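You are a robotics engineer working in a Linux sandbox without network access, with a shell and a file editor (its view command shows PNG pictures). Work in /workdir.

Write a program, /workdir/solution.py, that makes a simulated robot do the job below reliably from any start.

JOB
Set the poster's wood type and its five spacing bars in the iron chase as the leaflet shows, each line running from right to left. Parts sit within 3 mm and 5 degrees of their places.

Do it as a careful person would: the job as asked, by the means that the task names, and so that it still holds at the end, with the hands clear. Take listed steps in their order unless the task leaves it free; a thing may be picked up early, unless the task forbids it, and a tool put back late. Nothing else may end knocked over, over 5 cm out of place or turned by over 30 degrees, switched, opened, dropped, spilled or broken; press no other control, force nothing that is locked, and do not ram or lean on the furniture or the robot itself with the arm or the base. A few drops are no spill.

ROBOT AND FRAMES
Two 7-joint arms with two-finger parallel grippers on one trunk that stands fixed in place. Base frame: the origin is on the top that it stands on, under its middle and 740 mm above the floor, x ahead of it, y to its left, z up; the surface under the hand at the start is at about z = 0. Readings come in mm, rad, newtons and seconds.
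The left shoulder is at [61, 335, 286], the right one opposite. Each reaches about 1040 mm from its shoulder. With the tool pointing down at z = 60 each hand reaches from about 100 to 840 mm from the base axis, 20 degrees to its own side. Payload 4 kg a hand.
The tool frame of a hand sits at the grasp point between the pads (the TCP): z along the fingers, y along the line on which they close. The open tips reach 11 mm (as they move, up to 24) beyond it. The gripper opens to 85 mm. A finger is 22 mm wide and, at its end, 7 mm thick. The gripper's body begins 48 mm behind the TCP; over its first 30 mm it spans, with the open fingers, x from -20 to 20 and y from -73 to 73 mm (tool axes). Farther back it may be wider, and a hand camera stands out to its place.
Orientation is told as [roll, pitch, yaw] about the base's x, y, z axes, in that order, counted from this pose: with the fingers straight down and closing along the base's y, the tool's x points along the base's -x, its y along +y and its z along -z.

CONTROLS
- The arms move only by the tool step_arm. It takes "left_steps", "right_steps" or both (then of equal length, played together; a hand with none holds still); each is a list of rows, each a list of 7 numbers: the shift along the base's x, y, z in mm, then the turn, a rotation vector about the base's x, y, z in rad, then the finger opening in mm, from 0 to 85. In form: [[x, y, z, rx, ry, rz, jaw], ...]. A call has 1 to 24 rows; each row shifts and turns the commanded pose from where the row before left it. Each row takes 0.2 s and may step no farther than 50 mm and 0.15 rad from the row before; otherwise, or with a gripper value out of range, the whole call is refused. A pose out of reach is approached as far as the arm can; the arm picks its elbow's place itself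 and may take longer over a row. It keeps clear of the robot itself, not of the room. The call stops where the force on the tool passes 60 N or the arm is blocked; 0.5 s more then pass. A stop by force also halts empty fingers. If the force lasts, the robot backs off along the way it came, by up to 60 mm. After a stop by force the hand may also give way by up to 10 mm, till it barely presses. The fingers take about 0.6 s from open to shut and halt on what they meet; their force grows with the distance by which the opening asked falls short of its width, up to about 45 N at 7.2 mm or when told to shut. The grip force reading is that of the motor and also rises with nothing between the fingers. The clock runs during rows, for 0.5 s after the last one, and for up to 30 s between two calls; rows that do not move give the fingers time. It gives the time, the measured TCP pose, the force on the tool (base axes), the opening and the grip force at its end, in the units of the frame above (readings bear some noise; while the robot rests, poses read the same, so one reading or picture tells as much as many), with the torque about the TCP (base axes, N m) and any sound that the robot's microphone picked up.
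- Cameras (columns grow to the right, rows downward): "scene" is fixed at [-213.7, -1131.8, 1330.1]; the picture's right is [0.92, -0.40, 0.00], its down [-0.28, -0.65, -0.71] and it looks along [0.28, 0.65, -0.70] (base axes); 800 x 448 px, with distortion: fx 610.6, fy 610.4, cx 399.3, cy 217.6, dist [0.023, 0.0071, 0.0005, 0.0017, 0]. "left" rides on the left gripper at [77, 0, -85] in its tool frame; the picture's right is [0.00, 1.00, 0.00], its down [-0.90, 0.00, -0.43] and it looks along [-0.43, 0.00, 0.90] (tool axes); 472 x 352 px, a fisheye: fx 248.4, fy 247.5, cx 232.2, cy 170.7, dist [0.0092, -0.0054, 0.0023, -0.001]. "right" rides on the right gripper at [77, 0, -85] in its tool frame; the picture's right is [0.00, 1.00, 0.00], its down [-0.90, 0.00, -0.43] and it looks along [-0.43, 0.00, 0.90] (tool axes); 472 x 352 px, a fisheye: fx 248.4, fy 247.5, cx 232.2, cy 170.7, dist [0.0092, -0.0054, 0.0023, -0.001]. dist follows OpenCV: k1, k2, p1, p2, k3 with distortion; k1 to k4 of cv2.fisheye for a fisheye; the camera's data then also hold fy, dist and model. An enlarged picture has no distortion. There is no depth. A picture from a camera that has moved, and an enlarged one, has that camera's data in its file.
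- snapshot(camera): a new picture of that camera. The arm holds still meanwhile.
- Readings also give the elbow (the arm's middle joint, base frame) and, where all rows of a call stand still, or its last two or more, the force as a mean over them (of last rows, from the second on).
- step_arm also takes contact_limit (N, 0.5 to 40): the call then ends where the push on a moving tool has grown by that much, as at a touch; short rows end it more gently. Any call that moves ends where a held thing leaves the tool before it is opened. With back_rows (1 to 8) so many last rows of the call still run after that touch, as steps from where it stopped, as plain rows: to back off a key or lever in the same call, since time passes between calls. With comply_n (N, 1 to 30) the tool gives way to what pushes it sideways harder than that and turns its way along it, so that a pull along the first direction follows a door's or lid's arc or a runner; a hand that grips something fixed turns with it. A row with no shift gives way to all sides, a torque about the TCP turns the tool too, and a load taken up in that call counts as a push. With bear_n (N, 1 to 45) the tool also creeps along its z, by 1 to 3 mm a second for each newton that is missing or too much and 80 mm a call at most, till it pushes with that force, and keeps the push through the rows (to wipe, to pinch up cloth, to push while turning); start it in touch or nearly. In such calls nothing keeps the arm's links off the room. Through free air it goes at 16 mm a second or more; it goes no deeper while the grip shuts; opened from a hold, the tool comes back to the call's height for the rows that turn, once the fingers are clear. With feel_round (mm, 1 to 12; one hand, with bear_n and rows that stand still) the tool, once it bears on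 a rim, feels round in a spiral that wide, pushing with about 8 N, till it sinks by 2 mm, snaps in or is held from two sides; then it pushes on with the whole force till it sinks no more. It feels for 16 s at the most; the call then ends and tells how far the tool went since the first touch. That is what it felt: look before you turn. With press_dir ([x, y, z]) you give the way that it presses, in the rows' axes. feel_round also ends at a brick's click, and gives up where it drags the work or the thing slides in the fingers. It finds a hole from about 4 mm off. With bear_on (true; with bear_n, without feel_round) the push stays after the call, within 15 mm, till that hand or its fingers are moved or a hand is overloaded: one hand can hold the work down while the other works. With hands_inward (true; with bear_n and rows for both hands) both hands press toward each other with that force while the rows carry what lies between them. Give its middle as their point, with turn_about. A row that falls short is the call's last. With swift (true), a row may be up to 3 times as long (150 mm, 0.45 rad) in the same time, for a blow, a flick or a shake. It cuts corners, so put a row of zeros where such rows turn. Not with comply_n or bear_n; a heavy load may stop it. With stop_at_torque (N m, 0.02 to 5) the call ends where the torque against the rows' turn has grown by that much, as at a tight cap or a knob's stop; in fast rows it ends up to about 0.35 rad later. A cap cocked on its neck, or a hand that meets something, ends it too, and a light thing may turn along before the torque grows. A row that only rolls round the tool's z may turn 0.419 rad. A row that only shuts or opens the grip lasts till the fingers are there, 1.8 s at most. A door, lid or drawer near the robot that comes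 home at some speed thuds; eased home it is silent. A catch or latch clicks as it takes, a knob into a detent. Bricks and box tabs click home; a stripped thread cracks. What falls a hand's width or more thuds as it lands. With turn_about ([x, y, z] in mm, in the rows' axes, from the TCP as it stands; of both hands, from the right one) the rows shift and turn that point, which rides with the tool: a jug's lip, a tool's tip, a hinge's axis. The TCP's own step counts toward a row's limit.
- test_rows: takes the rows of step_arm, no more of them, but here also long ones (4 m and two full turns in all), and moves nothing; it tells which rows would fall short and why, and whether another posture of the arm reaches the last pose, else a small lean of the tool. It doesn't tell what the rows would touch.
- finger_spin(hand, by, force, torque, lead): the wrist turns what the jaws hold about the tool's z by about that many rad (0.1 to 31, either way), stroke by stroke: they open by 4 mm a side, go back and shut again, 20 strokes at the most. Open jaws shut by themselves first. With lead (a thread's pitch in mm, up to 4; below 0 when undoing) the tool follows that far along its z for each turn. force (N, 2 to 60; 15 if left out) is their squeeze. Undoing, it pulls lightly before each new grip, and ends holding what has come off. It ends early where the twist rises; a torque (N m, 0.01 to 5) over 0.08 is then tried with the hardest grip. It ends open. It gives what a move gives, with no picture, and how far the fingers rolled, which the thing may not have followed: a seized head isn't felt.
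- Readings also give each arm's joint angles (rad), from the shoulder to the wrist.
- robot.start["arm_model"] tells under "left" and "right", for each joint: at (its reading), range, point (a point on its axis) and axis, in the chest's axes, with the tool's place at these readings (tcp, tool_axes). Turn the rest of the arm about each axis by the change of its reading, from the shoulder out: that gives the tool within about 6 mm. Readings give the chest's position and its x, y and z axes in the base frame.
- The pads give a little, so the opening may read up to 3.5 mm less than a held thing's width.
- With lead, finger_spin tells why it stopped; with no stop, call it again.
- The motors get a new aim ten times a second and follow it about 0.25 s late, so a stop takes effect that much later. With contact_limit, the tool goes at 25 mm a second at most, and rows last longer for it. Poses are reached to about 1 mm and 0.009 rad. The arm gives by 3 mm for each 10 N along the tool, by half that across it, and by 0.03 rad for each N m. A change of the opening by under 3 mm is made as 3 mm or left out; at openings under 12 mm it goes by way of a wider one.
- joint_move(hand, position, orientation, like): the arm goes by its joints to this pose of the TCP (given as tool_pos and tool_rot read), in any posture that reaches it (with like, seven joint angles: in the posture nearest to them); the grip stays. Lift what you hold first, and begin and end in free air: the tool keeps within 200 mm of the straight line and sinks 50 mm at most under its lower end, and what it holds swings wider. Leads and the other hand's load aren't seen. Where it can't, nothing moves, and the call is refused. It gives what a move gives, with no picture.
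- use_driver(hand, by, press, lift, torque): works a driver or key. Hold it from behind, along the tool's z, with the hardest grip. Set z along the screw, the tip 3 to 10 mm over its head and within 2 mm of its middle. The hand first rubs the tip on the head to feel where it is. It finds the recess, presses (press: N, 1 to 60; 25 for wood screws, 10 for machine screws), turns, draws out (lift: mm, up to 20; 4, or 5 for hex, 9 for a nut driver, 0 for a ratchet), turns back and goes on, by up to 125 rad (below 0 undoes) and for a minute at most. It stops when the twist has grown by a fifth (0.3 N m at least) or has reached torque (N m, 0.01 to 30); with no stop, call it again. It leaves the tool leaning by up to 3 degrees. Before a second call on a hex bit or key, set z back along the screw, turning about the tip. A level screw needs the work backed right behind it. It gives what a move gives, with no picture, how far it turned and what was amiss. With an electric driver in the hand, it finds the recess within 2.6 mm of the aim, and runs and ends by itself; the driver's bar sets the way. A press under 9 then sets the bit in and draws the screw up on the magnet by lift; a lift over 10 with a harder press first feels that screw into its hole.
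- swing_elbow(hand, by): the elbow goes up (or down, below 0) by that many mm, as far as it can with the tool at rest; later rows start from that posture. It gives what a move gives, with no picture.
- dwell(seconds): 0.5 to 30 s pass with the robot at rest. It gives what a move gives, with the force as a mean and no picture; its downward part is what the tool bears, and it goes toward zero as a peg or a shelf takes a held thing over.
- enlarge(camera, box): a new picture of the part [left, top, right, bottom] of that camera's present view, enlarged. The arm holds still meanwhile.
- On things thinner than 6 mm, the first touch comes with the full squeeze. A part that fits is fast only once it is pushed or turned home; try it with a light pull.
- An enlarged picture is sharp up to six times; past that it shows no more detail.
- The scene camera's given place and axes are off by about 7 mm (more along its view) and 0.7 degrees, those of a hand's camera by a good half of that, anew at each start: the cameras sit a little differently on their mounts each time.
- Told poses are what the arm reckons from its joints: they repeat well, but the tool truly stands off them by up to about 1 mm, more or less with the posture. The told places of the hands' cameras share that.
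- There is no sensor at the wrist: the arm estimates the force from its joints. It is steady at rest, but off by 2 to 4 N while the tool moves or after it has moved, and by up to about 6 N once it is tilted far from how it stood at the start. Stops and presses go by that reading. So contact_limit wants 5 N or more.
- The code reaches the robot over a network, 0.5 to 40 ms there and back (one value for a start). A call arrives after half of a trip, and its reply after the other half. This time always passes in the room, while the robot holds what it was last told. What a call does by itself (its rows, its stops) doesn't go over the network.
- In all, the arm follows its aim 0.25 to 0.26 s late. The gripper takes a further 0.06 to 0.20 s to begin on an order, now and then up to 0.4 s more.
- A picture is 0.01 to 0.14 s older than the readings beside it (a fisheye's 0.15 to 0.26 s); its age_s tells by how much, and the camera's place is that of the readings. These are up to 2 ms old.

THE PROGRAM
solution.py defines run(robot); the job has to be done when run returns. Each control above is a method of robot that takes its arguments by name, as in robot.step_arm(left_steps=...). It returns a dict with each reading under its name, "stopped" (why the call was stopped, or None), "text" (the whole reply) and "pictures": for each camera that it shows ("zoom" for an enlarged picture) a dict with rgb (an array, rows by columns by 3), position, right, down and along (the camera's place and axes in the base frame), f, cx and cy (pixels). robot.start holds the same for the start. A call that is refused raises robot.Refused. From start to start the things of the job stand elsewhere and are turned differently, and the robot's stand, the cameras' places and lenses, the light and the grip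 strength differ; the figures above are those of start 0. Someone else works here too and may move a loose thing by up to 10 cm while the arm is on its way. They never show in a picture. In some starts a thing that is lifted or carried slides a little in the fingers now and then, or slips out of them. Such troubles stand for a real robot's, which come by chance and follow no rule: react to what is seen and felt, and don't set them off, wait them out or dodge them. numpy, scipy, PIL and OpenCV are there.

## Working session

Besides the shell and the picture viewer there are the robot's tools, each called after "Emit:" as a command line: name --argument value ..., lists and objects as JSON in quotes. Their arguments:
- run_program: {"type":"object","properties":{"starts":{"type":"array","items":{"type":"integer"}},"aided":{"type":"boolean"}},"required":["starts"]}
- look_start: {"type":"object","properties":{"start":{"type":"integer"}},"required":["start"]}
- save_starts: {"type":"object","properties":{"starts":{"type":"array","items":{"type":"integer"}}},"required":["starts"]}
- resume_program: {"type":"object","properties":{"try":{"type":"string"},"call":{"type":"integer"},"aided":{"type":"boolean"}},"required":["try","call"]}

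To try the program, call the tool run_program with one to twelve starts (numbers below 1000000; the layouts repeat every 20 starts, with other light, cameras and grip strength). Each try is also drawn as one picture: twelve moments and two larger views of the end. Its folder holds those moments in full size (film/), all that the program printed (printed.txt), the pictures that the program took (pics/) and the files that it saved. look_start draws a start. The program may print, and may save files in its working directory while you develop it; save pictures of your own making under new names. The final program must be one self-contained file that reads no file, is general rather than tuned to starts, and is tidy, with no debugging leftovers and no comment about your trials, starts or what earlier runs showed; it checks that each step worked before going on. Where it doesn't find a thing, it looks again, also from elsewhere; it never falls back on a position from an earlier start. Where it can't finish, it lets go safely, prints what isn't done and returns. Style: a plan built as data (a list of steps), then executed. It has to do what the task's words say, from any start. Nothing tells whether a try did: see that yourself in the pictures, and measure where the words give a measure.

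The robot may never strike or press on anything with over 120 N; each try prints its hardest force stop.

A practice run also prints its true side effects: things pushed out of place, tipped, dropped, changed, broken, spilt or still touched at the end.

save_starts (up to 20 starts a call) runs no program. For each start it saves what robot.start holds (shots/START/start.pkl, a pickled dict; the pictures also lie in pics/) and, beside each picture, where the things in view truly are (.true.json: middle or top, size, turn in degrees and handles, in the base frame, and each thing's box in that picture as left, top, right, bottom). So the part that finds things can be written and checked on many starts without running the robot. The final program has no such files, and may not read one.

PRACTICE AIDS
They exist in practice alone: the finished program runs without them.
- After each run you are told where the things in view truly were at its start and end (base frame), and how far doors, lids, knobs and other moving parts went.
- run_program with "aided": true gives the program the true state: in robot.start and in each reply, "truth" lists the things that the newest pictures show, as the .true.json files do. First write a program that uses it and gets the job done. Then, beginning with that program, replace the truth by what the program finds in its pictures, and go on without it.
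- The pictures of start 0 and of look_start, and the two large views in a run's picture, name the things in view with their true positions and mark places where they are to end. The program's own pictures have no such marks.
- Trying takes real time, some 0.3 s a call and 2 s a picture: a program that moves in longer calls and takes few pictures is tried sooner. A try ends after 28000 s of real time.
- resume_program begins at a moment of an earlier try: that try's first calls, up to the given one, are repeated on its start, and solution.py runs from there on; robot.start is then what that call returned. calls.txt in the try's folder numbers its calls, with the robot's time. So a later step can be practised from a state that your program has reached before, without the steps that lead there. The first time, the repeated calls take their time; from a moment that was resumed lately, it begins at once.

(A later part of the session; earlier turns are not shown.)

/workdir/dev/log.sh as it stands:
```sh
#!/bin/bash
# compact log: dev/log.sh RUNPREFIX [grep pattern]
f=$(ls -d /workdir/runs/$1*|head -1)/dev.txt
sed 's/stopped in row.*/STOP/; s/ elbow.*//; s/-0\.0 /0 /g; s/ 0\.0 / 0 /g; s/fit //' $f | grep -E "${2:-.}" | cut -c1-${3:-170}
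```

Emit:
run_program --starts '[35,40,41,42,43,44]'

```text
start 35: the program ran to its end; ended at 1831 s after 1106 calls; force stops 0; side effects: none; picture: runs/035_start35/film.png
truly, at the start (base frame, mm): iron type chase middle [260.0, 128.0, 23.0], turned -90.0 degrees; short spacing bar middle [285.0, 296.0, 20.0], turned -90.0 degrees; short spacing bar middle [285.0, -152.0, 20.0], turned -90.0 degrees; long spacing bar middle [385.0, 128.0, 20.0], turned -90.0 degrees; long spacing bar middle [433.0, 128.0, 20.0], turned -90.0 degrees; long spacing bar middle [180.0, -272.0, 20.0], turned -90.0 degrees; letter a block middle [250.0, -285.0, 24.0], turned -90.0 degrees; letter t block middle [327.0, 431.0, 24.0], turned -90.0 degrees; letter e block middle [327.0, 363.0, 24.0], turned -90.0 degrees; letter l block middle [250.0, -217.0, 24.0], turned -90.0 degrees; letter i block middle [404.0, -285.0, 24.0], turned -90.0 degrees; letter e block middle [250.0, 431.0, 24.0], turned -90.0 degrees; letter r block middle [250.0, 363.0, 24.0], turned -90.0 degrees; letter o block middle [327.0, -217.0, 24.0], turned -90.0 degrees; letter u block middle [404.0, 363.0, 24.0], turned -90.0 degrees; letter v block middle [250.0, -353.0, 24.0], turned -90.0 degrees
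truly, at the end (base frame, mm): iron type chase middle [260.0, 128.0, 23.0], turned -90.0 degrees; short spacing bar middle [260.0, 228.0, 25.0], turned -90.0 degrees; short spacing bar middle [260.0, 27.0, 25.0], turned -66.0 degrees; long spacing bar middle [322.0, 128.0, 25.0], turned -90.0 degrees; long spacing bar middle [198.0, 128.0, 25.0], turned -90.0 degrees; long spacing bar middle [261.0, 128.0, 25.0], turned -90.0 degrees; letter a block middle [291.0, 52.0, 29.0], turned -90.0 degrees; letter t block middle [291.0, 83.0, 29.0], turned -90.0 degrees; letter e block middle [291.0, 110.0, 29.0], turned -90.0 degrees; letter l block middle [291.0, 135.0, 29.0], turned -90.0 degrees; letter i block middle [291.0, 156.0, 29.0], turned -90.0 degrees; letter e block middle [230.0, 137.0, 29.0], turned -90.0 degrees; letter r block middle [230.0, 165.0, 29.0], turned -90.0 degrees; letter o block middle [230.0, 50.0, 29.0], turned -90.0 degrees; letter u block middle [229.0, 79.0, 29.0], turned -90.0 degrees; letter v block middle [230.0, 109.0, 29.0], turned -90.0 degrees
short bar at (100, 0): the short bar slipped out of the fingers
short bar at (100, 0): the short bar slipped out of the fingers
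long bar at (0, 61): the long bar slipped out of the fingers
T at (44, 31): the T slipped out of the fingers
T at (44, 31): the T slipped out of the fingers
R at (-38, -31): the R slipped out of the fingers
T at (-66, -31): the T slipped out of the fingers
T at (-66, -31): no grip reaches the T
T at (-66, -31): no grip reaches the T
T at (-66, -31): no grip reaches the T
T at (-66, -31): no grip reaches the T
T at (-66, -31): no grip reaches the T
All parts are set.

start 40: the program ran to its end; ended at 1961 s after 1192 calls; force stops 1, the hardest at 60 N; side effects: none; picture: runs/035_start40/film.png
truly, at the start (base frame, mm): iron type chase middle [260.0, 128.0, 23.0], turned -90.0 degrees; short spacing bar middle [285.0, 296.0, 20.0], turned -90.0 degrees; short spacing bar middle [285.0, -152.0, 20.0], turned -90.0 degrees; long spacing bar middle [385.0, 128.0, 20.0], turned -90.0 degrees; long spacing bar middle [433.0, 128.0, 20.0], turned -90.0 degrees; long spacing bar middle [180.0, -272.0, 20.0], turned -90.0 degrees; letter a block middle [250.0, -285.0, 24.0], turned -90.0 degrees; letter t block middle [327.0, 431.0, 24.0], turned -90.0 degrees; letter e block middle [327.0, 363.0, 24.0], turned -90.0 degrees; letter l block middle [250.0, -217.0, 24.0], turned -90.0 degrees; letter i block middle [404.0, -285.0, 24.0], turned -90.0 degrees; letter e block middle [250.0, 431.0, 24.0], turned -90.0 degrees; letter r block middle [250.0, 363.0, 24.0], turned -90.0 degrees; letter o block middle [327.0, -217.0, 24.0], turned -90.0 degrees; letter u block middle [404.0, 363.0, 24.0], turned -90.0 degrees; letter v block middle [250.0, -353.0, 24.0], turned -90.0 degrees
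truly, at the end (base frame, mm): iron type chase middle [260.0, 128.0, 23.0], turned -90.0 degrees; short spacing bar middle [260.0, 228.0, 25.0], turned -90.0 degrees; short spacing bar middle [260.0, 27.0, 25.0], turned -90.0 degrees; long spacing bar middle [322.0, 128.0, 25.0], turned -90.0 degrees; long spacing bar middle [198.0, 128.0, 25.0], turned -90.0 degrees; long spacing bar middle [261.0, 128.0, 25.0], turned -90.0 degrees; letter a block middle [291.0, 53.0, 29.0], turned -90.0 degrees; letter t block middle [291.0, 84.0, 29.0], turned -90.0 degrees; letter e block middle [291.0, 110.0, 29.0], turned -90.0 degrees; letter l block middle [291.0, 136.0, 29.0], turned -90.0 degrees; letter i block middle [291.0, 156.0, 29.0], turned -90.0 degrees; letter e block middle [229.0, 138.0, 29.0], turned -90.0 degrees; letter r block middle [230.0, 165.0, 29.0], turned -90.0 degrees; letter o block middle [229.0, 50.0, 29.0], turned -90.0 degrees; letter u block middle [229.0, 79.0, 29.0], turned -90.0 degrees; letter v block middle [230.0, 109.0, 29.0], turned -90.0 degrees
short bar at (-100, 0): the short bar slipped out of the fingers
long bar at (0, -61): the long bar slipped out of the fingers
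E at (18, 31): the E slipped out of the fingers
E at (18, 31): the E slipped out of the fingers
L at (-8, 31): the L slipped out of the fingers
L at (-8, 31): the fingers didn't close on the L as planned
L at (-8, 31): the L slipped out of the fingers
L at (-8, 31): the L slipped out of the fingers
I at (-29, 31): the I slipped out of the fingers
O at (77, -31): the O slipped out of the fingers
E at (-11, -31): the E slipped out of the fingers
All parts are set.

start 41: the program ran to its end; ended at 1727 s after 1060 calls; force stops 0; side effects: none; picture: runs/035_start41/film.png
truly, at the start (base frame, mm): iron type chase middle [260.0, 128.0, 23.0], turned -90.0 degrees; short spacing bar middle [285.0, 296.0, 20.0], turned -90.0 degrees; short spacing bar middle [285.0, -152.0, 20.0], turned -90.0 degrees; long spacing bar middle [385.0, 128.0, 20.0], turned -90.0 degrees; long spacing bar middle [433.0, 128.0, 20.0], turned -90.0 degrees; long spacing bar middle [180.0, -272.0, 20.0], turned -90.0 degrees; letter a block middle [250.0, -285.0, 24.0], turned -90.0 degrees; letter t block middle [327.0, 431.0, 24.0], turned -90.0 degrees; letter e block middle [327.0, 363.0, 24.0], turned -90.0 degrees; letter l block middle [250.0, -217.0, 24.0], turned -90.0 degrees; letter i block middle [404.0, -285.0, 24.0], turned -90.0 degrees; letter e block middle [250.0, 431.0, 24.0], turned -90.0 degrees; letter r block middle [250.0, 363.0, 24.0], turned -90.0 degrees; letter o block middle [327.0, -217.0, 24.0], turned -90.0 degrees; letter u block middle [404.0, 363.0, 24.0], turned -90.0 degrees; letter v block middle [250.0, -353.0, 24.0], turned -90.0 degrees
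truly, at the end (base frame, mm): iron type chase middle [260.0, 128.0, 23.0], turned -90.0 degrees; short spacing bar middle [260.0, 228.0, 25.0], turned -90.0 degrees; short spacing bar middle [260.0, 27.0, 25.0], turned -90.0 degrees; long spacing bar middle [322.0, 128.0, 25.0], turned -90.0 degrees; long spacing bar middle [198.0, 128.0, 25.0], turned -90.0 degrees; long spacing bar middle [261.0, 128.0, 25.0], turned -90.0 degrees; letter a block middle [291.0, 53.0, 29.0], turned -90.0 degrees; letter t block middle [291.0, 83.0, 29.0], turned -90.0 degrees; letter e block middle [291.0, 110.0, 29.0], turned -90.0 degrees; letter l block middle [291.0, 135.0, 29.0], turned -90.0 degrees; letter i block middle [291.0, 156.0, 29.0], turned -90.0 degrees; letter e block middle [230.0, 138.0, 29.0], turned -90.0 degrees; letter r block middle [230.0, 166.0, 29.0], turned -90.0 degrees; letter o block middle [230.0, 51.0, 29.0], turned -90.0 degrees; letter u block middle [229.0, 80.0, 29.0], turned -90.0 degrees; letter v block middle [229.0, 109.0, 29.0], turned -90.0 degrees
short bar at (100, 0): the short bar slipped out of the fingers
short bar at (100, 0): the short bar slipped out of the fingers
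long bar at (0, -61): the long bar slipped out of the fingers
long bar at (0, -61): the long bar slipped out of the fingers
E at (-50, 31): the E slipped out of the fingers
V at (18, -31): the V slipped out of the fingers
E at (-11, -31): the E slipped out of the fingers
All parts are set.

start 42: the program ran to its end; ended at 2006 s after 1147 calls; force stops 0; side effects: none; picture: runs/035_start42/film.png
truly, at the start (base frame, mm): iron type chase middle [260.0, 128.0, 23.0], turned -90.0 degrees; short spacing bar middle [285.0, 296.0, 20.0], turned -90.0 degrees; short spacing bar middle [285.0, -152.0, 20.0], turned -90.0 degrees; long spacing bar middle [385.0, 128.0, 20.0], turned -90.0 degrees; long spacing bar middle [433.0, 128.0, 20.0], turned -90.0 degrees; long spacing bar middle [180.0, -272.0, 20.0], turned -90.0 degrees; letter a block middle [250.0, -285.0, 24.0], turned -90.0 degrees; letter t block middle [327.0, 431.0, 24.0], turned -90.0 degrees; letter e block middle [327.0, 363.0, 24.0], turned -90.0 degrees; letter l block middle [250.0, -217.0, 24.0], turned -90.0 degrees; letter i block middle [404.0, -285.0, 24.0], turned -90.0 degrees; letter e block middle [250.0, 431.0, 24.0], turned -90.0 degrees; letter r block middle [250.0, 363.0, 24.0], turned -90.0 degrees; letter o block middle [327.0, -217.0, 24.0], turned -90.0 degrees; letter u block middle [404.0, 363.0, 24.0], turned -90.0 degrees; letter v block middle [250.0, -353.0, 24.0], turned -90.0 degrees
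truly, at the end (base frame, mm): iron type chase middle [260.0, 128.0, 23.0], turned -90.0 degrees; short spacing bar middle [260.0, 228.0, 25.0], turned -90.0 degrees; short spacing bar middle [260.0, 27.0, 25.0], turned -90.0 degrees; long spacing bar middle [322.0, 128.0, 25.0], turned -90.0 degrees; long spacing bar middle [198.0, 128.0, 25.0], turned -90.0 degrees; long spacing bar middle [261.0, 128.0, 25.0], turned -90.0 degrees; letter a block middle [291.0, 52.0, 29.0], turned -90.0 degrees; letter t block middle [291.0, 83.0, 29.0], turned -90.0 degrees; letter e block middle [291.0, 109.0, 29.0], turned -90.0 degrees; letter l block middle [291.0, 135.0, 29.0], turned -90.0 degrees; letter i block middle [291.0, 157.0, 29.0], turned -90.0 degrees; letter e block middle [250.0, 431.0, 24.0], turned -90.0 degrees; letter r block middle [250.0, 363.0, 24.0], turned -90.0 degrees; letter o block middle [229.0, 51.0, 29.0], turned -90.0 degrees; letter u block middle [230.0, 90.0, 29.0], turned -88.0 degrees; letter v block middle [250.0, -353.0, 24.0], turned -90.0 degrees
short bar at (100, 0): the short bar slipped out of the fingers
short bar at (100, 0): not found: U
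A at (75, 31): the A slipped out of the fingers
T at (44, 31): the T slipped out of the fingers
E at (-50, 31): the E slipped out of the fingers
long bar at (0, 0): the long bar slipped out of the fingers
U at (48, -31): the U slipped out of the fingers
U at (48, -31): no grip reaches the U
U at (48, -31): no grip reaches the U
U at (48, -31): no grip reaches the U
U at (48, -31): no grip reaches the U
U at (48, -31): no grip reaches the U
U at (48, -31): no grip reaches the U
U at (48, -31): no grip reaches the U
U at (48, -31): no grip reaches the U
U at (48, -31): no grip reaches the U
Not done: U at (48, -31), V at (18, -31), E at (-11, -31), R at (-38, -31), T at (-66, -31), ! at (-86, -31)

start 43: the program ran to its end; ended at 1928 s after 1184 calls; force stops 0; side effects: none; picture: runs/035_start43/film.png
truly, at the start (base frame, mm): iron type chase middle [260.0, 128.0, 23.0], turned -90.0 degrees; short spacing bar middle [285.0, 296.0, 20.0], turned -90.0 degrees; short spacing bar middle [285.0, -152.0, 20.0], turned -90.0 degrees; long spacing bar middle [385.0, 128.0, 20.0], turned -90.0 degrees; long spacing bar middle [433.0, 128.0, 20.0], turned -90.0 degrees; long spacing bar middle [180.0, -272.0, 20.0], turned -90.0 degrees; letter a block middle [250.0, -285.0, 24.0], turned -90.0 degrees; letter t block middle [327.0, 431.0, 24.0], turned -90.0 degrees; letter e block middle [327.0, 363.0, 24.0], turned -90.0 degrees; letter l block middle [250.0, -217.0, 24.0], turned -90.0 degrees; letter i block middle [404.0, -285.0, 24.0], turned -90.0 degrees; letter e block middle [250.0, 431.0, 24.0], turned -90.0 degrees; letter r block middle [250.0, 363.0, 24.0], turned -90.0 degrees; letter o block middle [327.0, -217.0, 24.0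], turned -90.0 degrees; letter u block middle [404.0, 363.0, 24.0], turned -90.0 degrees; letter v block middle [250.0, -353.0, 24.0], turned -90.0 degrees
truly, at the end (base frame, mm): iron type chase middle [260.0, 128.0, 23.0], turned -90.0 degrees; short spacing bar middle [260.0, 228.0, 25.0], turned -90.0 degrees; short spacing bar middle [260.0, 27.0, 25.0], turned -90.0 degrees; long spacing bar middle [322.0, 128.0, 25.0], turned -90.0 degrees; long spacing bar middle [198.0, 128.0, 25.0], turned -90.0 degrees; long spacing bar middle [261.0, 128.0, 25.0], turned -90.0 degrees; letter a block middle [291.0, 52.0, 29.0], turned -90.0 degrees; letter t block middle [229.0, 193.0, 29.0], turned -90.0 degrees; letter e block middle [291.0, 110.0, 29.0], turned -90.0 degrees; letter l block middle [291.0, 136.0, 29.0], turned -90.0 degrees; letter i block middle [291.0, 156.0, 29.0], turned -90.0 degrees; letter e block middle [229.0, 138.0, 29.0], turned -90.0 degrees; letter r block middle [230.0, 165.0, 29.0], turned -90.0 degrees; letter o block middle [230.0, 51.0, 29.0], turned -90.0 degrees; letter u block middle [230.0, 80.0, 29.0], turned -90.0 degrees; letter v block middle [230.0, 109.0, 29.0], turned -90.0 degrees
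short bar at (100, 0): the left arm didn't get there: it fell short
T at (44, 31): the T slipped out of the fingers
T at (44, 31): the T slipped out of the fingers
T at (44, 31): the T slipped out of the fingers
E at (18, 31): the E slipped out of the fingers
E at (18, 31): the E slipped out of the fingers
L at (-8, 31): the L slipped out of the fingers
U at (48, -31): the U slipped out of the fingers
All parts are set.

start 44: the program ran to its end; ended at 1715 s after 1016 calls; force stops 0; side effects: none; picture: runs/035_start44/film.png
truly, at the start (base frame, mm): iron type chase middle [260.0, 128.0, 23.0], turned -90.0 degrees; short spacing bar middle [285.0, 296.0, 20.0], turned -90.0 degrees; short spacing bar middle [285.0, -152.0, 20.0], turned -90.0 degrees; long spacing bar middle [385.0, 128.0, 20.0], turned -90.0 degrees; long spacing bar middle [433.0, 128.0, 20.0], turned -90.0 degrees; long spacing bar middle [180.0, -272.0, 20.0], turned -90.0 degrees; letter a block middle [250.0, -285.0, 24.0], turned -90.0 degrees; letter t block middle [327.0, 431.0, 24.0], turned -90.0 degrees; letter e block middle [327.0, 363.0, 24.0], turned -90.0 degrees; letter l block middle [250.0, -217.0, 24.0], turned -90.0 degrees; letter i block middle [404.0, -285.0, 24.0], turned -90.0 degrees; letter e block middle [250.0, 431.0, 24.0], turned -90.0 degrees; letter r block middle [250.0, 363.0, 24.0], turned -90.0 degrees; letter o block middle [327.0, -217.0, 24.0], turned -90.0 degrees; letter u block middle [404.0, 363.0, 24.0], turned -90.0 degrees; letter v block middle [250.0, -353.0, 24.0], turned -90.0 degrees
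truly, at the end (base frame, mm): iron type chase middle [260.0, 128.0, 23.0], turned -90.0 degrees; short spacing bar middle [260.0, 228.0, 25.0], turned -90.0 degrees; short spacing bar middle [260.0, 27.0, 25.0], turned -90.0 degrees; long spacing bar middle [322.0, 128.0, 25.0], turned -90.0 degrees; long spacing bar middle [199.0, 128.0, 25.0], turned -90.0 degrees; long spacing bar middle [261.0, 128.0, 25.0], turned -90.0 degrees; letter a block middle [291.0, 53.0, 29.0], turned -90.0 degrees; letter t block middle [291.0, 83.0, 29.0], turned -90.0 degrees; letter e block middle [291.0, 110.0, 29.0], turned -90.0 degrees; letter l block middle [291.0, 135.0, 29.0], turned -90.0 degrees; letter i block middle [291.0, 156.0, 29.0], turned -90.0 degrees; letter e block middle [230.0, 138.0, 29.0], turned -90.0 degrees; letter r block middle [230.0, 166.0, 29.0], turned -90.0 degrees; letter o block middle [229.0, 51.0, 29.0], turned -90.0 degrees; letter u block middle [230.0, 80.0, 29.0], turned -90.0 degrees; letter v block middle [230.0, 109.0, 29.0], turned -90.0 degrees
long bar at (0, 61): the long bar slipped out of the fingers
A at (75, 31): the A slipped out of the fingers
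A at (75, 31): the A slipped out of the fingers
T at (44, 31): the T slipped out of the fingers
T at (44, 31): the T slipped out of the fingers
T at (44, 31): the T slipped out of the fingers
I at (-29, 31): the I slipped out of the fingers
All parts are set.
```

```bash
cd /workdir; cat dev/tail.py | head -120; dev/log.sh 035_start42 | tail -60
```

```text
# ---- development logging
import pickle, traceback, sys, time as _time
_LOG = open("dev.txt", "w")
_SHOTS, _FITS, _SEARCHES = [], [], []
def _say(*a):
    print(*a, file=_LOG, flush=True)
def _p(T):
    return "[%.1f %.1f %.1f | %.1f %.1f %.1f]" % (*T[:3, 3], *np.degrees(turn_of(T)))
_CLK = [0.0, 0]
_fit0 = fit_part
def fit_part(view, kind, guess, spread, boxes=(), search=None, **kw):
    f = _fit0(view, kind, guess, spread, boxes, search, **kw)
    fr = sys._getframe(1)
    many = False
    while fr.f_code.co_name in ("fit_loose", "<listcomp>"):
        many |= fr.f_code.co_name == "fit_loose"; fr = fr.f_back
    who = fr.f_code.co_name
    if who not in ("find_parts", "find_chase", "list_parts", "find_board") and not who.startswith("<") and not many:
        _note(who, view, kind, guess, spread, boxes, f, kw.get("riders", ()))
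    return f
def _note(who, view, kind, guess, spread, boxes, f, riders=()):
    _FITS.append(dict(who=who, kind=kind, guess=guess, spread=spread, boxes=list(boxes), pose=f.pose, q=f.quality, shot=len(_SHOTS) - 1, cam=view.pose, riders=riders, call=_CLK[1]))
    again = who == "look_in_hand" and len(_FITS) > 1 and _FITS[-2]["shot"] == _FITS[-1]["shot"] and _FITS[-2]["q"] > f.quality - 0.1
    if (who != "inspect" or f.quality < 0.75) and not again:
        _say("   fit", who, kind, "shot", len(_SHOTS) - 1, "q%.2f" % f.quality, _p(inverse(guess) @ f.pose))
_loose0 = fit_loose
def fit_loose(view, kind, guess, spread, boxes=()):
    f = _loose0(view, kind, guess, spread, boxes)
    who = sys._getframe(1).f_code.co_name
    if who not in ("find_parts", "find_chase"):
        _note(who, view, kind, guess, spread, boxes, f)
    return f
_send0, _shoot0 = Arm.send, Arm.shoot
def _send(self, rows, **o):
    r = _send0(self, rows, **o); _CLK[0] = r["clock"]; _CLK[1] += 1
    F = np.array(r[self.side + "_ft_force"])
    if r["stopped"] or np.linalg.norm(F) > 5:
        _say("   send", _CLK[1], self.side, _p(self.tool), "F", F, "open", self.opening, (r["stopped"] or "")[:110])
    extra = [l for l in r["text"].splitlines() if not l.startswith(("left_", "right_", "clock", "chest", "stopped", "left joints", "right joints"))]
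    if extra: _say("   text", _CLK[1], extra)
    return r
def _shoot(self, points=None):
    s = _shoot0(self, points); _CLK[1] += 1
    _SHOTS.append(dict(side=self.side, picture={k: v for k, v in s.picture.items() if k != "rgb"}, tool=s.tool, opening=s.opening, mount=self.mount, call=_CLK[1], elbow=self.elbow, joints=self.joints))
    return s
Arm.send, Arm.shoot = _send, _shoot
_follow0 = Arm.can_follow
def _follow(self, *t):
    r = _follow0(self, *t)
    if not r: _say("   can't follow", self.side, _p(t[:2][-1]), _p(t[-1]), [l for l in self.robot.last["text"].splitlines() if "row" in l][:1])
    return r
Arm.can_follow = _follow
_unwind0 = Arm.unwind
def _unwind(self):
    before, calls = self.joints, self.robot.calls
    _unwind0(self)
    if self.robot.calls > calls: _say("   unwound", self.side, before, "->", self.joints)
Arm.unwind = _unwind
_stray0 = find_stray
def find_stray(clues, bench, kind, random):
    r, p = _stray0(clues, bench, kind, random)
    _say("   stray", kind, "views", len(clues), "last shot", len(_SHOTS) - 1, "rating %.2f" % r, _p(p.pose), "tilt %.0f" % np.degrees(tilt_of(p.pose)))
    _EXTRA.setdefault("strays", []).append(dict(_state(bench), kind=kind, ids=list(range(len(_SHOTS) - len(clues), len(_SHOTS))), rating=r, pose=p.pose))
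    return r, p
def _d(x):
    return (x.side if isinstance(x, Arm) else f"{x.kind}{_p(x.pose)}" if isinstance(x, Part) else f"{x.arm.side}{_p(x.hold)}" if isinstance(x, Grip)
            else _p(x) if isinstance(x, np.ndarray) and x.shape == (4, 4) else "" if isinstance(x, list) else str(x)[:60])
def _state(job):
    return dict(chase=job.chase, board=job.board, loose=[(p.kind, p.pose, p.searched) for p in job.loose], placed={PLAN.index(s): p for s, p in job.placed.items()},
                last_held=(job.last_held.kind, job.last_held.pose) if job.last_held else None, shot=len(_SHOTS), mounts={a.side: a.mount for a in job.arms})
def _wrap(name):
    f0 = getattr(Job, name)
    def f(self, *a, **k):
        if name != "list_parts": _say(f"t={_CLK[0]:.0f} c={_CLK[1]}", name, *[_d(x) for x in a])
        if name in ("search", "look_round"): _SEARCHES.append(dict(_state(self), what=name, args=[x for x in a if not isinstance(x, list)]))
        t0 = _time.process_time()
        try:
            r = f0(self, *a, **k)
        except Trouble as e:
            _say("   TROUBLE", name, e); raise
        if name == "inspect":
            _say("   set:", " ".join("%s(%.1f,%.1f,%.1f)" % (s.kind[0] if len(s.kind) > 1 else s.kind, p[0, 3] - s.x, p[1, 3] - s.y, np.degrees(wrap(yaw_of(p), np.pi))) for s, p in self.placed.items()), "unseen", [str(s) for s in r])
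        if name == "list_parts":
            _say("   parts", len(self.loose), "missing", self.missing(), " ".join("%s(%.0f,%.0f,%.0f,%.0f)" % (p.kind, *p.pose[:3, 3], np.degrees(yaw_of(p.pose))) for p in self.loose))
        if name == "calibrate":
            _say("   mount", _p(a[0].mount), "chase", _p(self.chase))
        if name == "seat":
            s = a[0]; _say("   seat", _p(inverse(s.slot) @ self.placed[s]) if r else "FAILED")
        if name in ("lower_bar", "lower_type", "push_home") and not r:
            _say("   FALSE", name)
        if name in ("search", "move_aside"):
            _say("   ", name, "->", r, "cpu %.1f" % (_time.process_time() - t0))
        return r
    setattr(Job, name, f)
for _n in ("calibrate", "list_parts", "survey", "work_on", "take", "put_down", "inspect", "seat", "push_home", "recover", "correct", "search", "look_round", "examine", "adopt", "move_aside", "lower_bar", "lower_type"):
    _wrap(_n)
class _Robot:
    def __init__(self, robot):
        self._r, self.calls, self.last, self.truth = robot, 0, robot.start, {}
        self.start, self.Refused = robot.start, robot.Refused
    def __getattr__(self, name):
        def call(**k):
            self.calls += 1
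            self.last = getattr(self._r, name)(**k)
            if self.last.get("pictures") and self.last.get("truth"): self.truth = self.last["truth"]
            return self.last
        return call
_STATES = []
def _freeze(job):
    arms = [{k: (dict(v, rgb=v["rgb"].shape) if k == "lens" else v) for k, v in vars(a).items() if k != "robot"} for a in job.arms]
    return pickle.dumps(dict(arms=arms, busy=job.arms.index(job.busy), chase=job.chase, board=job.board, loose=[(p.kind, p.pose) for p in job.loose],
                             placed={PLAN.index(s): p for s, p in job.placed.items()}))
def _thaw(robot, data):
    d = pickle.loads(data)
    init0, Arm.__init__ = Arm.__init__, lambda self, robot, side: None
    job = Job(robot); Arm.__init__ = init0
    for a, v in zip(job.arms, d["arms"]):
        vars(a).update(v); a.robot = robot; a.lens["rgb"] = np.zeros(a.lens["rgb"], np.uint8)
t=1725 c=858 inspect left
   fit_chase chase shot 253 q1.00 [-0.3 -0.2 0 | 0.1 0.1 0.0]
   set: s(0.2,0.5,-0.0) s(-0.2,0.0,-0.1) l(-0.1,0.3,0.0) l(0.3,-0.1,-0.0) A(0.5,0.6,0.0) T(0.6,0.5,-0.1) E(0.7,0.4,0.1) L(0.8,0.5,0.2) I(-0.2,0.5,0.2) E(0.0,0.4,-0.0) R(-
   parts 5 missing ['U'] T(326,-285,12,-90) E(250,430,13,-90) R(251,362,13,-90) V(250,-353,12,-90) !(405,430,12,-90)
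t=1730 c=861 search 
t=1730 c=861 examine [230.21925232  81.55974217  53.75994115] 
t=1730 c=861 look_round [230.21925232  81.55974217  53.75994115] 75
   stray U views 4 last shot 257 rating 1.07 [230.0 90.1 17.2 | -0.3 0.2 -88.4] tilt 0
t=1767 c=872 adopt U[230.0 90.1 17.1 | 0 0.0 -88.4]
    search -> True cpu 5.3
t=1767 c=872 work_on U at (48, -31)
t=1767 c=872 move_aside U[230.0 90.1 17.1 | 0 0.0 -88.4]
   TROUBLE move_aside no grip reaches the U
   TROUBLE work_on no grip reaches the U
t=1767 c=872 recover
t=1777 c=874 survey
t=1805 c=889 inspect left
   fit_chase chase shot 264 q1.00 [-0.5 0.4 0 | 0.1 0.1 0.0]
   set: s(0.2,0.5,-0.0) s(-0.2,0.0,-0.0) l(-0.1,0.3,0.0) l(0.4,-0.1,-0.0) A(0.5,0.6,-0.0) T(0.6,0.5,-0.1) E(0.7,0.4,0.1) L(0.8,0.5,0.1) I(-0.2,0.5,0.0) E(0.0,0.4,0.3) R(-
   parts 5 missing ['U'] R(250,362,12,-90) T(327,-285,12,-90) !(404,430,12,-90) V(250,-353,13,-90) E(251,430,12,-90)
t=1809 c=892 search 
t=1809 c=892 examine [230.21925232  81.55974217  53.75994115] 
t=1809 c=892 look_round [230.21925232  81.55974217  53.75994115] 75
   stray U views 4 last shot 268 rating 1.07 [230.5 90.0 17.8 | 1.0 -1.2 -87.8] tilt 1
t=1843 c=903 adopt U[230.5 90.0 17.0 | 0 0.0 -87.9]
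    search -> True cpu 4.8
t=1843 c=903 work_on U at (48, -31)
t=1843 c=903 move_aside U[230.5 90.0 17.0 | 0 0.0 -87.9]
   TROUBLE move_aside no grip reaches the U
   TROUBLE work_on no grip reaches the U
t=1843 c=903 recover
t=1853 c=905 survey
t=1879 c=920 inspect left
   fit_chase chase shot 275 q1.00 [-0.5 0.8 0.1 | 0.1 0.1 -0.0]
   set: s(0.2,0.5,-0.0) s(-0.2,0.0,-0.0) l(-0.1,0.3,0.0) l(0.4,-0.1,0.0) A(0.5,0.6,0.0) T(0.6,0.5,-0.1) E(0.7,0.4,0.1) L(0.8,0.5,0.1) I(-0.2,0.5,-0.0) E(-0.0,0.4,0.1) R(-
   parts 5 missing ['U'] R(251,362,12,-90) E(251,430,12,-90) T(327,-285,12,-90) V(250,-353,12,-90) !(404,430,12,-90)
t=1883 c=923 search 
t=1883 c=923 examine [230.21925232  81.55974217  53.75994115] 
t=1883 c=923 look_round [230.21925232  81.55974217  53.75994115] 75
   stray U views 4 last shot 279 rating 1.08 [230.3 90.4 18.2 | 1.5 -0.2 -88.8] tilt 1
t=1918 c=934 adopt U[230.3 90.4 17.1 | 0 0.0 -88.8]
    search -> True cpu 4.8
t=1918 c=934 work_on U at (48, -31)
t=1918 c=934 move_aside U[230.3 90.4 17.1 | 0 0.0 -88.8]
   TROUBLE move_aside no grip reaches the U
   TROUBLE work_on no grip reaches the U
t=1918 c=934 recover
t=1927 c=936 survey
t=1953 c=951 inspect left
   fit_chase chase shot 286 q1.00 [-0.6 0.4 -0.1 | 0 0.1 -0.1]
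   set: s(0.2,0.3,-0.0) s(-0.2,0.0,-0.0) l(-0.1,0.3,0.0) l(0.4,-0.2,-0.0) A(0.5,0.6,-0.0) T(0.6,0.5,-0.1) E(0.7,0.4,0.0) L(0.7,0.5,0.1) I(-0.2,0.5,0.1) E(-0.0,0.4,0.2) R(
   parts 5 missing ['U'] E(250,430,12,-90) T(326,-285,12,-90) R(250,362,12,-90) V(250,-353,12,-90) !(404,430,12,-90)
t=1957 c=954 search 
t=1957 c=954 examine [230.21925232  81.55974217  53.75994115] 
t=1957 c=954 look_round [230.21925232  81.55974217  53.75994115] 75
   stray U views 4 last shot 290 rating 1.09 [229.6 90.3 17.6 | 0.6 1.7 -88.8] tilt 2
t=1992 c=965 adopt U[229.6 90.3 17.0 | 0 0.0 -88.8]
    search -> True cpu 5.5
t=1992 c=965 recover
END t=2006 calls=969 real=2485
```

```bash
cd /workdir && dev/log.sh 035_start35 "TROUBLE|SLIP|stray|adopt|move_aside|take|follow|put_down|search" | tail -52 | cut -c1-150; echo; dev/log.sh 035_start40 | grep -B14 -A8 "STOP" | grep -B14 -A8 -E "F \[.*[3-9][0-9]\.[0-9]" | head -60
```

```text
   take R shot 173 q1.00 [0.5 -0.2 0.9 | 0 0 -0.2]
t=1254 c=706 take T[327.1 -285.1 12.0 | 0 0 -90.1] right[0.0 0 34.4 | 0 0.0 0.0]
   take T shot 178 q0.98 [0.1 0.2 0.4 | 0 0 0.0]
   SLIP T at [229.4 196.5 57.4 | -0.1 0.1 -89.9]
   TROUBLE lower_type the T slipped out of the fingers
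   TROUBLE work_on the T slipped out of the fingers
t=1306 c=742 search 
   stray T views 4 last shot 192 rating 0.97 [229.8 197.0 16.9 | 0.3 -0.2 -90.4] tilt 0
t=1342 c=753 adopt T[229.8 197.0 17.8 | 0 0 -90.4]
    search -> True cpu 6.0
t=1342 c=753 move_aside T[229.8 197.0 17.8 | 0 0 -90.4]
   TROUBLE move_aside no grip reaches the T
   TROUBLE work_on no grip reaches the T
t=1382 c=773 search 
   stray T views 4 last shot 203 rating 0.99 [229.9 197.3 17.2 | 0.8 -0.6 -89.5] tilt 1
t=1419 c=784 adopt T[229.9 197.3 17.6 | 0 0.0 -89.5]
    search -> True cpu 5.8
t=1419 c=784 move_aside T[229.9 197.3 17.6 | 0 0.0 -89.5]
   TROUBLE move_aside no grip reaches the T
   TROUBLE work_on no grip reaches the T
t=1460 c=804 search 
   stray T views 4 last shot 214 rating 1.00 [229.7 197.3 17.7 | -0.1 -0.9 -89.5] tilt 1
t=1496 c=815 adopt T[229.7 197.3 17.7 | 0 0.0 -89.5]
    search -> True cpu 5.9
t=1496 c=815 move_aside T[229.7 197.3 17.7 | 0 0.0 -89.5]
   TROUBLE move_aside no grip reaches the T
   TROUBLE work_on no grip reaches the T
t=1536 c=836 search 
   stray T views 4 last shot 225 rating 0.99 [228.9 196.9 17.7 | -1.3 0 -90.0] tilt 1
t=1572 c=847 adopt T[228.9 196.9 17.6 | 0 0 -90.0]
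    search -> True cpu 5.8
t=1572 c=847 move_aside T[228.9 196.9 17.6 | 0 0 -90.0]
   TROUBLE move_aside no grip reaches the T
   TROUBLE work_on no grip reaches the T
t=1610 c=867 search 
   stray T views 4 last shot 236 rating 0.98 [231.0 197.7 17.6 | 3.3 -2.0 -89.6] tilt 3
t=1648 c=878 adopt T[231.0 197.7 17.5 | 0 0.0 -89.7]
    search -> True cpu 5.2
t=1648 c=878 move_aside T[231.0 197.7 17.5 | 0 0.0 -89.7]
   TROUBLE move_aside no grip reaches the T
   TROUBLE work_on no grip reaches the T
t=1687 c=898 search 
   stray T views 4 last shot 247 rating 0.99 [229.8 197.0 17.1 | 0.5 -1.3 -89.8] tilt 1
t=1724 c=909 adopt T[229.8 197.0 17.5 | 0 0.0 -89.8]
    search -> True cpu 5.3
t=1736 c=912 move_aside ![404.4 429.9 12.6 | 0 0.0 -90.6]
t=1750 c=915 take ![404.4 429.9 12.6 | 0 0.0 -90.6] left[0 0 29.9 | 0 0 0.0]
   take ! shot 249 q0.95 [-0.2 -0.7 -0.1 | 0 0 0.3]
t=1758 c=922 put_down left[-0.2 0.8 30.0 | -0.1 -0.1 0.1] [300.0 -220.0 12.4 | 0 0 -90.0]
    move_aside -> None cpu 0.9
t=1781 c=929 take ![300.0 -220.0 12.4 | 0 0 -90.0] right[-6.7 0 34.4 | 0 0.0 0.0]
   take ! shot 251 q1.00 [-0.6 1.6 -0.3 | 0 0 -0.1]

t=0 c=0 recover
t=0 c=0 survey
t=34 c=18 calibrate right
   sight chase shot 6 q1.00 [2.3 6.5 -6.0 | 0.1 -0.4 -0.1]
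   sight chase shot 7 q1.00 [3.7 -11.7 -0.5 | -0.3 0.2 0.0]
   sight chase shot 8 q0.99 [-0.3 4.0 -1.6 | -0.5 0 0.2]
   sight chase shot 9 q1.00 [2.9 0.6 2.2 | -0.4 -0.1 -0.2]
   send 28 right [260.5 127.8 38.5 | 0 0.0 -89.4] F [1.5 1.3 2.4] open 45.1 STOP
   sight chase shot 10 q1.00 [-0.4 0.1 -0.4 | -0.4 0 -0.1]
   mount [-83.0 -1.5 92.6 | 113.3 113.6 26.1] chase [259.9 127.7 11.9 | 0 0.0 -89.6]
t=70 c=33 calibrate left
   sight chase shot 11 q1.00 [-1.0 1.9 -0.6 | 0.1 0 -0.6]
   sight chase shot 12 q1.00 [-1.1 -0.6 -0.5 | 0.1 0 -0.1]
   sight chase shot 13 q1.00 [0.3 -0.9 0.9 | -0.1 0.1 0.0]
   sight chase shot 14 q1.00 [0 0.1 -0.5 | 0.1 0.1 0.1]
   send 43 left [260.8 128.2 38.7 | -0.2 0 -90.1] F [-1.1 -1.2  0.5] open 45.1 STOP
   sight chase shot 15 q1.00 [-0.1 -0.1 -0.2 | -0.3 0 -0.1]
   mount [-74.7 -0.7 86.1 | 113.1 113.3 25.7] chase [260.6 128.1 12.0 | 0 0 -90.2]
   parts 18 missing ['!'] short bar(285,-152,12,90) U(404,363,12,-90) O(326,-217,11,90) E(250,432,12,-90) T(327,-285,11,-90) T(327,431,11,-90) E(327,363,12,-90) I(404,-28
t=87 c=45 search 
t=87 c=45 examine [400.         428.          11.99009804] 
t=87 c=45 look_round [400.         428.          11.99009804] 75
   stray ! views 4 last shot 19 rating 1.01 [404.2 431.8 13.1 | -1.0 -0.8 90.4] tilt 1
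t=122 c=54 adopt ![404.2 431.8 13.1 | -1.0 -0.8 90.4]
--
t=224 c=119 look_round [261.23490922 210.78905655  40.86530677] 115
   stray short bar views 4 last shot 39 rating 1.29 [257.6 210.5 25.5 | -7.7 3.3 -88.9] tilt 8
t=264 c=130 adopt short bar[257.6 210.5 25.5 | -7.7 3.3 -88.9]
    search -> True cpu 5.3
t=264 c=130 work_on short bar at (-100, 0)
t=264 c=130 move_aside short bar[257.6 210.5 25.5 | -7.7 3.3 -88.9]
t=264 c=130 take short bar[257.6 210.5 25.5 | -7.7 3.3 -88.9] right[0.0 -2.3 31.6 | 41.2 41.2 -83.0]
   send 135 right [259.7 211.6 127.0 | 69.4 -3.7 -164.1] F [-3.6  3.2 -1.4] open 16.4 
t=280 c=135 put_down right[0.2 -2.2 31.7 | 41.4 41.1 -82.9] [300.0 -80.0 12.1 | 0 0 -90.1]
   send 138 right [298.4 -80.4 44.2 | -80.2 0.1 160.8] F [-4.4  2.6  0.7] open 16.0 STOP
   send 139 right [298.4 -80.5 44.2 | 80.3 0.2 -161.0] F [-4.3  2.8  1.1] open 26.5 
   send 140 right [298.6 -79.9 89.5 | 80.1 0.3 -161.1] F [-3.9  3.9  0.4] open 26.5 
    move_aside -> None cpu 1.0
t=297 c=140 recover
   send 141 right [298.6 -80.2 89.6 | -80.2 -0.1 160.9] F [-4.2  4.   0.7] open 31.3 
t=301 c=142 survey
t=325 c=157 inspect left
   fit_chase chase shot 46 q1.00 [0.2 -0.1 0.2 | 0 0.0 0.0]
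   set: s(0.5,0.5,-0.2) unseen []
   parts 18 missing [] R(251,363,12,-90) short bar(300,-79,12,90) T(328,432,11,-90) E(327,363,12,-90) E(404,-216,12,-90) O(327,-217,12,90) E(251,432,12,-90) A(249,-286,12
t=329 c=160 work_on short bar at (-100, 0)
t=353 c=163 take short bar[299.7 -79.4 12.5 | 0 0 -90.0] right[0.0 0 29.3 | 0 0 -90.0]
   take short bar shot 47 q0.98 [0.9 0.2 0.1 | 0 0 0.2]
--
t=385 c=187 inspect right
   fit_chase chase shot 51 q1.00 [-0.5 -1.0 -0.2 | 0 0.1 0.0]
   set: s(0.5,0.2,-0.0) s(-0.3,0.2,0.0) unseen []
t=389 c=190 work_on long bar at (0, 61)
t=400 c=193 take long bar[386.2 128.3 11.6 | 0 0 -89.9] left[0.0 0 29.3 | 0 0.0 0.0]
   take long bar shot 52 q0.93 [-0.3 -0.6 0.2 | 0 0 -0.2]
   look_in_hand long bar shot 53 q0.99 [0.1 -0.1 0 | 0 -0.2 -0.1]
t=408 c=200 lower_bar long bar at (0, 61) left[-0.8 0.4 29.0 | 0 0.3 -0.1]
   look_in_hand long bar shot 54 q1.00 [0.1 0 -0.1 | 0 -0.1 -0.1]
   fit_chase chase shot 55 q1.00 [-0.8 0.4 -0.5 | 0 0 -0.5]
t=414 c=205 seat long bar at (0, 61) left[-0.8 0.4 29.1 | 0 0.4 0.0] [260.3 128.5 11.6 | 0 0.0 -90.1] [305.1 129.1 44.7 | 0.3 0.4 -90.1]
```

```bash
cd /workdir && dev/log.sh 035_start43 | head -40; echo; dev/log.sh 035_start42 "TROUBLE|SLIP|stray|adopt|parts|examine" 330 | head -24
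```

```text
t=0 c=0 recover
t=0 c=0 survey
   text 3 ['left hand out of reach, approached as far as the arm can: row 11 (row 11: joint 6, 7 at its end (1 is at the shoulder); short by 9.0 mm and 0.105 rad)']
   text 4 ['left hand out of reach, approached as far as the arm can: row 1 (row 1: joint 6, 7 at its end (1 is at the shoulder); short by 9.0 mm and 0.122 rad)']
   TROUBLE survey the left arm didn't get there: it fell short
t=12 c=4 recover
   unwound left [ 2.37  -1.414  0.916  2.054  1.082  2.049  3.061] -> [ 0.934  0.239  0.407  2.061 -0.119  0.864  0.14 ]
t=17 c=8 survey
t=52 c=23 calibrate right
   sight chase shot 6 q1.00 [1.5 -3.7 4.3 | -0.3 -0.3 0.5]
   sight chase shot 7 q1.00 [-1.5 5.9 -0.4 | 0 0.5 -0.1]
   sight chase shot 8 q1.00 [-0.5 -1.8 1.0 | -0.3 0.4 0.1]
   sight chase shot 9 q1.00 [-0.8 -0.4 -0.7 | -0.5 0.3 -0.1]
   send 33 right [260.1 127.7 38.9 | -0.1 -0.1 -89.8] F [-0.7 -1.3  0.6] open 45.1 STOP
   sight chase shot 10 q1.00 [0.1 0.1 0 | -0.2 0 -0.1]
   mount [-75.2 -2.0 85.7 | 113.3 112.8 26.4] chase [259.7 127.7 12.0 | 0 0 -90.1]
t=87 c=38 calibrate left
   sight chase shot 11 q1.00 [-1.7 0.8 -5.2 | -0.2 0.2 -0.3]
   sight chase shot 12 q1.00 [0.8 -0.8 -0.1 | -0.1 0 -0.0]
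   sight chase shot 13 q0.99 [-1.2 0.4 0.8 | -0.4 0 0.1]
   sight chase shot 14 q1.00 [2.0 -1.3 -0.6 | -0.3 -0.1 -0.1]
   send 48 left [260.4 127.8 38.7 | 0.2 0.2 -90.2] F [-0.7  0.2  0.3] open 45.1 STOP
   sight chase shot 15 q1.00 [-0.3 -0.1 0.1 | -0.3 0 0.0]
   mount [-75.1 -1.0 89.8 | 113.1 113.5 25.9] chase [260.3 127.7 11.7 | 0 0 -90.1]
   parts 17 missing ['long bar'] short bar(285,296,11,90) R(250,363,11,-90) short bar(285,-152,12,90) V(250,-353,11,-90) E(327,363,11,-90) T(327,431,12,-90) A(250,-285,12
t=105 c=50 search 
t=105 c=50 examine [ 494. -328.    0.] 
t=105 c=50 look_round [ 494. -328.    0.] 115
   stray long bar views 4 last shot 19 rating 0.74 [508.5 -88.5 8.6 | -17.0 9.0 -97.1] tilt 17
t=146 c=61 examine [428.         120.          11.72973986] 
t=146 c=61 look_round [428.         120.          11.72973986] 115
   stray long bar views 4 last shot 23 rating 1.21 [384.6 128.5 12.2 | -1.9 2.0 -90.3] tilt 2
t=177 c=73 adopt long bar[384.6 128.5 12.2 | -1.9 2.0 -90.3]
    search -> True cpu 8.6
t=177 c=73 search 
t=177 c=73 examine [ 494. -328.    0.] 
t=177 c=73 look_round [ 494. -328.    0.] 115
   stray long bar views 4 last shot 27 rating 0.68 [513.9 -91.8 6.7 | -15.7 12.2 -92.9] tilt 18
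t=212 c=85 examine [428.         120.          11.72973986] 
t=212 c=85 look_round [428.         120.          11.72973986] 115

   parts 18 missing ['!'] E(328,362,12,-90) U(405,362,12,-90) T(328,430,11,-90) short bar(285,-153,12,90) T(326,-285,11,-90) I(403,-285,12,90) short bar(285,295,12,90) O(327,-217,12,90) E(251,430,12,-90) A(249,-285,13,-90) L(249,-217,11,-90) E(404,-217,12,-90) R(251,362,12,-90) R(327,-353,12,-90) V(250,-353,12,-90) long bar(385,
t=87 c=45 examine [402.         430.          11.95227776] 
   stray ! views 4 last shot 19 rating 1.03 [404.8 430.7 14.5 | 1.8 -1.4 -89.6] tilt 2
t=122 c=54 adopt ![404.8 430.7 14.5 | 1.8 -1.4 -89.6]
   SLIP short bar at [260.7 44.6 45.2 | 1.1 -0.2 179.8]
   TROUBLE seat the short bar slipped out of the fingers
   TROUBLE lower_bar the short bar slipped out of the fingers
   TROUBLE work_on the short bar slipped out of the fingers
   parts 18 missing ['short bar', 'U'] T(328,430,12,-90) R(250,362,12,-90) O(327,-218,12,90) short bar(285,295,11,90) T(327,-285,11,-90) E(404,-218,12,-90) A(250,-285,12,-90) E(251,430,12,-90) R(327,-353,11,-90) I(404,-286,12,90) E(327,362,12,-90) !(405,430,12,-90) L(249,-218,11,-90) V(250,-353,13,-90) long bar(433,127,12,90) lo
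t=184 c=87 examine [260.35074279  44.55590371  23.85562777] 
   stray U views 4 last shot 33 rating 0.77 [360.0 186.5 34.2 | -178.9 0.7 -1.1] tilt 179
   stray short bar views 4 last shot 33 rating 1.24 [260.2 44.5 17.8 | -1.3 1.6 89.9] tilt 2
t=226 c=98 adopt short bar[260.2 44.5 16.9 | 0 0 -90.0]
t=226 c=98 examine [390.         370.          11.85773142] 
   stray U views 4 last shot 37 rating 0.66 [403.5 399.6 40.7 | 102.5 94.8 -27.6] tilt 136
t=258 c=109 examine [ 494. -336.    0.] 
   stray U views 4 last shot 41 rating 0.70 [509.0 -384.0 12.8 | 2.1 68.7 3.7] tilt 69
t=289 c=121 examine [ 494. -136.    0.] 
   stray U views 4 last shot 45 rating 0.65 [513.2 -181.3 30.4 | -145.0 18.5 -73.1] tilt 125
   TROUBLE survey not found: U
   parts 18 missing [] short bar(285,295,12,90) E(250,430,12,-90) R(250,362,12,-90) I(404,-286,12,90) O(326,-217,12,90) A(250,-285,13,-90) T(327,430,11,-90) T(327,-285,11,-90) E(403,-218,12,-90) R(327,-354,13,-90) E(327,362,12,-90) V(250,-353,12,-90) L(250,-217,12,-90) U(404,362,13,-90) long bar(433,128,12,90) long bar(386,128,1
   SLIP A at [289.0 54.2 77.4 | -0.5 0.6 90.5]
   TROUBLE lower_type the A slipped out of the fingers
   TROUBLE work_on the A slipped out of the fingers
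```

```bash
cd /workdir && grep -n "stopped in row" runs/035_start40/dev.txt | grep -v "contact" | cut -c1-260 | head; grep -n -i "force" runs/035_start40/calls.txt | head -5; cat dev/lib.py | head -80; cat dev/det.py
```

```text
8:   send 28 right [260.5 127.8 38.5 | 0.0 0.0 -89.4] F [1.5 1.3 2.4] open 45.1 stopped in row 15 (right hand): the force on the tool changed by as much as was asked; the commanded pose now 
16:   send 43 left [260.8 128.2 38.7 | -0.2 -0.0 -90.1] F [-1.1 -1.2  0.5] open 45.1 stopped in row 14 (left hand): the force on the tool changed by as much as was asked; the commanded pose now l
67:   send 138 right [298.4 -80.4 44.2 | -80.2 0.1 160.8] F [-4.4  2.6  0.7] open 16.0 stopped in row 10 (right hand): the force on the tool changed by as much as was asked; the commanded pose now 
86:   send 179 right [260.2 210.6 48.5 | 0.4 0.5 -179.8] F [0.5 1.1 1.3] open 16.0 stopped in row 7 (right hand): the force on the tool changed by as much as was asked; the commanded pose now l
100:   send 206 left [304.9 128.9 48.2 | 0.1 0.3 -89.9] F [-1.2  0.3  0.9] open 16.0 stopped in row 6 (left hand): the force on the tool changed by as much as was asked; the commanded pose now li
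164:   send 322 left [307.3 220.9 86.2 | 0.3 0.7 -90.2] F [-0.4 -1.1 -0.9] open 37.2 stopped in row 5 (left hand): the held thing left the tool; the commanded pose is now the measured one
222:   send 438 right [287.5 140.7 59.8 | 0.2 -0.4 93.3] F [-0.4  0.6 -1.6] open 39.9 stopped in row 1 (right hand): the force on the tool passed its limit at 60 N (the readings are from after the
272:   send 478 right [260.2 -99.8 71.0 | -0.1 -0.1 -90.1] F [ 0.5  0.2 -0.2] open 37.2 stopped in row 8 (right hand): the held thing left the tool; the commanded pose is now the measured one
352:   send 539 right [280.1 -120.4 50.7 | 0.1 0.3 90.1] F [-1.4  2.   1. ] open 44.7 stopped in row 10 (right hand): the force on the tool changed by as much as was asked; the commanded pose now 
446:   send 620 right [321.1 -100.9 42.5 | 0.7 -0.5 89.7] F [ 0.2  1.2 -0.2] open 45.1 stopped in row 11 (right hand): the force on the tool changed by as much as was asked; the commanded pose now 
import pickle, json, sys, glob, os
for f in sorted(x[:-3] for x in os.listdir('/workdir/src') if x.endswith('.py')): exec(compile(open(f'/workdir/src/{f}.py').read(),f,'exec'))
np.set_printoptions(suppress=True,precision=2,linewidth=170)
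def told(p):
    T=np.eye(4); T[:3,:3]=Rotation.from_matrix(np.array([p['right'],p['down'],p['along']]).T).as_matrix(); T[:3,3]=p['position']; return T
def toolpose(l):
    T=np.eye(4); T[:3,:3]=Rotation.from_euler('xyz',l['rot']).as_matrix(); T[:3,3]=l['pos']; return T
def draw(view,items,K=2,boxes=(),im=None):
    if im is None: im=cv2.resize(view.rgb.astype(np.uint8),None,fx=K,fy=K,interpolation=cv2.INTER_CUBIC)
    for kind,pose in items:
        P,_,_,S=model_edges(kind,carry(inverse(pose),view.eye)); W=carry(pose,P); k=view.shows(W,boxes)
        for u,s in zip(view.project(W[k]),S[k]):
            cv2.circle(im,tuple((((u+.5)*K-.5)*16).astype(int).tolist()),14,[(0,255,0),(0,255,255),(255,0,255),(0,80,255),(255,255,0)][s],-1,cv2.LINE_AA,4)
    return im
def sheet(ims,n,path='/tmp/a.png'):
    h=max(i.shape[0] for i in ims); w=max(i.shape[1] for i in ims)
    out=np.zeros((h*((len(ims)+n-1)//n),w*n,3),np.uint8)
    for k,i in enumerate(ims): out[k//n*h:k//n*h+i.shape[0],k%n*w:k%n*w+i.shape[1]]=i
    cv2.imwrite(path,out[...,::-1])
class Run:
    def __init__(self,d):
        self.d=d if os.path.isdir(d) else glob.glob(f'/workdir/runs/{d}*')[0]
        D=pickle.load(open(self.d+'/dev.pkl','rb')); self.shots,self.fits=D['shots'],D['fits']
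        self.files=[f for f in sorted(glob.glob(self.d+'/pics/*.png'),key=lambda f:int(os.path.basename(f).split('_')[0])) if not os.path.basename(f).startswith('000')]
    def view(self,i,mount=None):
        s=self.shots[i]; p=dict(s['picture']); p['rgb']=cv2.imread(self.files[i])[...,::-1]
        return View(p,s['tool']@(s['mount'] if mount is None else mount),gripper_boxes(s['tool'],s['opening']))
    def mount(self,side): return [s['mount'] for s in self.shots if s['side']==side][-1]
    def show(self,ids,K=1,n=4,path='/tmp/a.png'):
        ims=[]
        for i in ids:
            v=self.view(i); im=cv2.resize(v.rgb.astype(np.uint8),None,fx=K,fy=K,interpolation=cv2.INTER_CUBIC)
            for f in self.fits:
                if f['shot']==i: im=draw(v,[(f['kind'],f['pose'])],K,f['boxes'],im)
            cv2.putText(im,str(i),(4,18),0,.6,(255,255,255),2); ims.append(im)
        sheet(ims,n,path)
TRUE=[("short bar",285,296),("short bar",285,-152),("long bar",385,128),("long bar",433,128),("long bar",180,-272),("L",250,-217),("A",250,-285),("V",250,-353),("O",327,-217),("T",327,-285),("R",327,-353),("E",404,-217),("I",404,-285),("R",250,363),("E",250,431),("E",327,363),("T",327,431),("U",404,363),("!",404,431)]
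def survey_views(R,n=6): return [R.view(i,R.mount(R.shots[i]['side'])) for i in range(n)]
exec(open('/workdir/dev/lib.py').read())
import time
for name in sys.argv[1:]:
    R=Run(name); views=survey_views(R); t=time.time()
    C=find_chase(views,12)
    B=find_board(views,12); P=find_parts(views,box_of('board',B),[box_of('chase',C)])
    def ok(p,k,x,y): return p.kind==k and np.hypot(p.pose[0,3]-x,p.pose[1,3]-y)<4.5 and abs(wrap(yaw_of(p.pose)+np.pi/2,np.pi if k in SYMMETRIC else 2*np.pi))<.05
    print(name,B[:3,3],'%.1f'%np.degrees(yaw_of(B)),C[:3,3],'t %.0f'%(time.time()-t),'miss',[t for t in TRUE if not any(ok(p,*t) for p in P)],'false',[(p.kind,p.pose[:3,3].round()) for p in P if not any(ok(p,*t) for t in TRUE)],flush=True)
```

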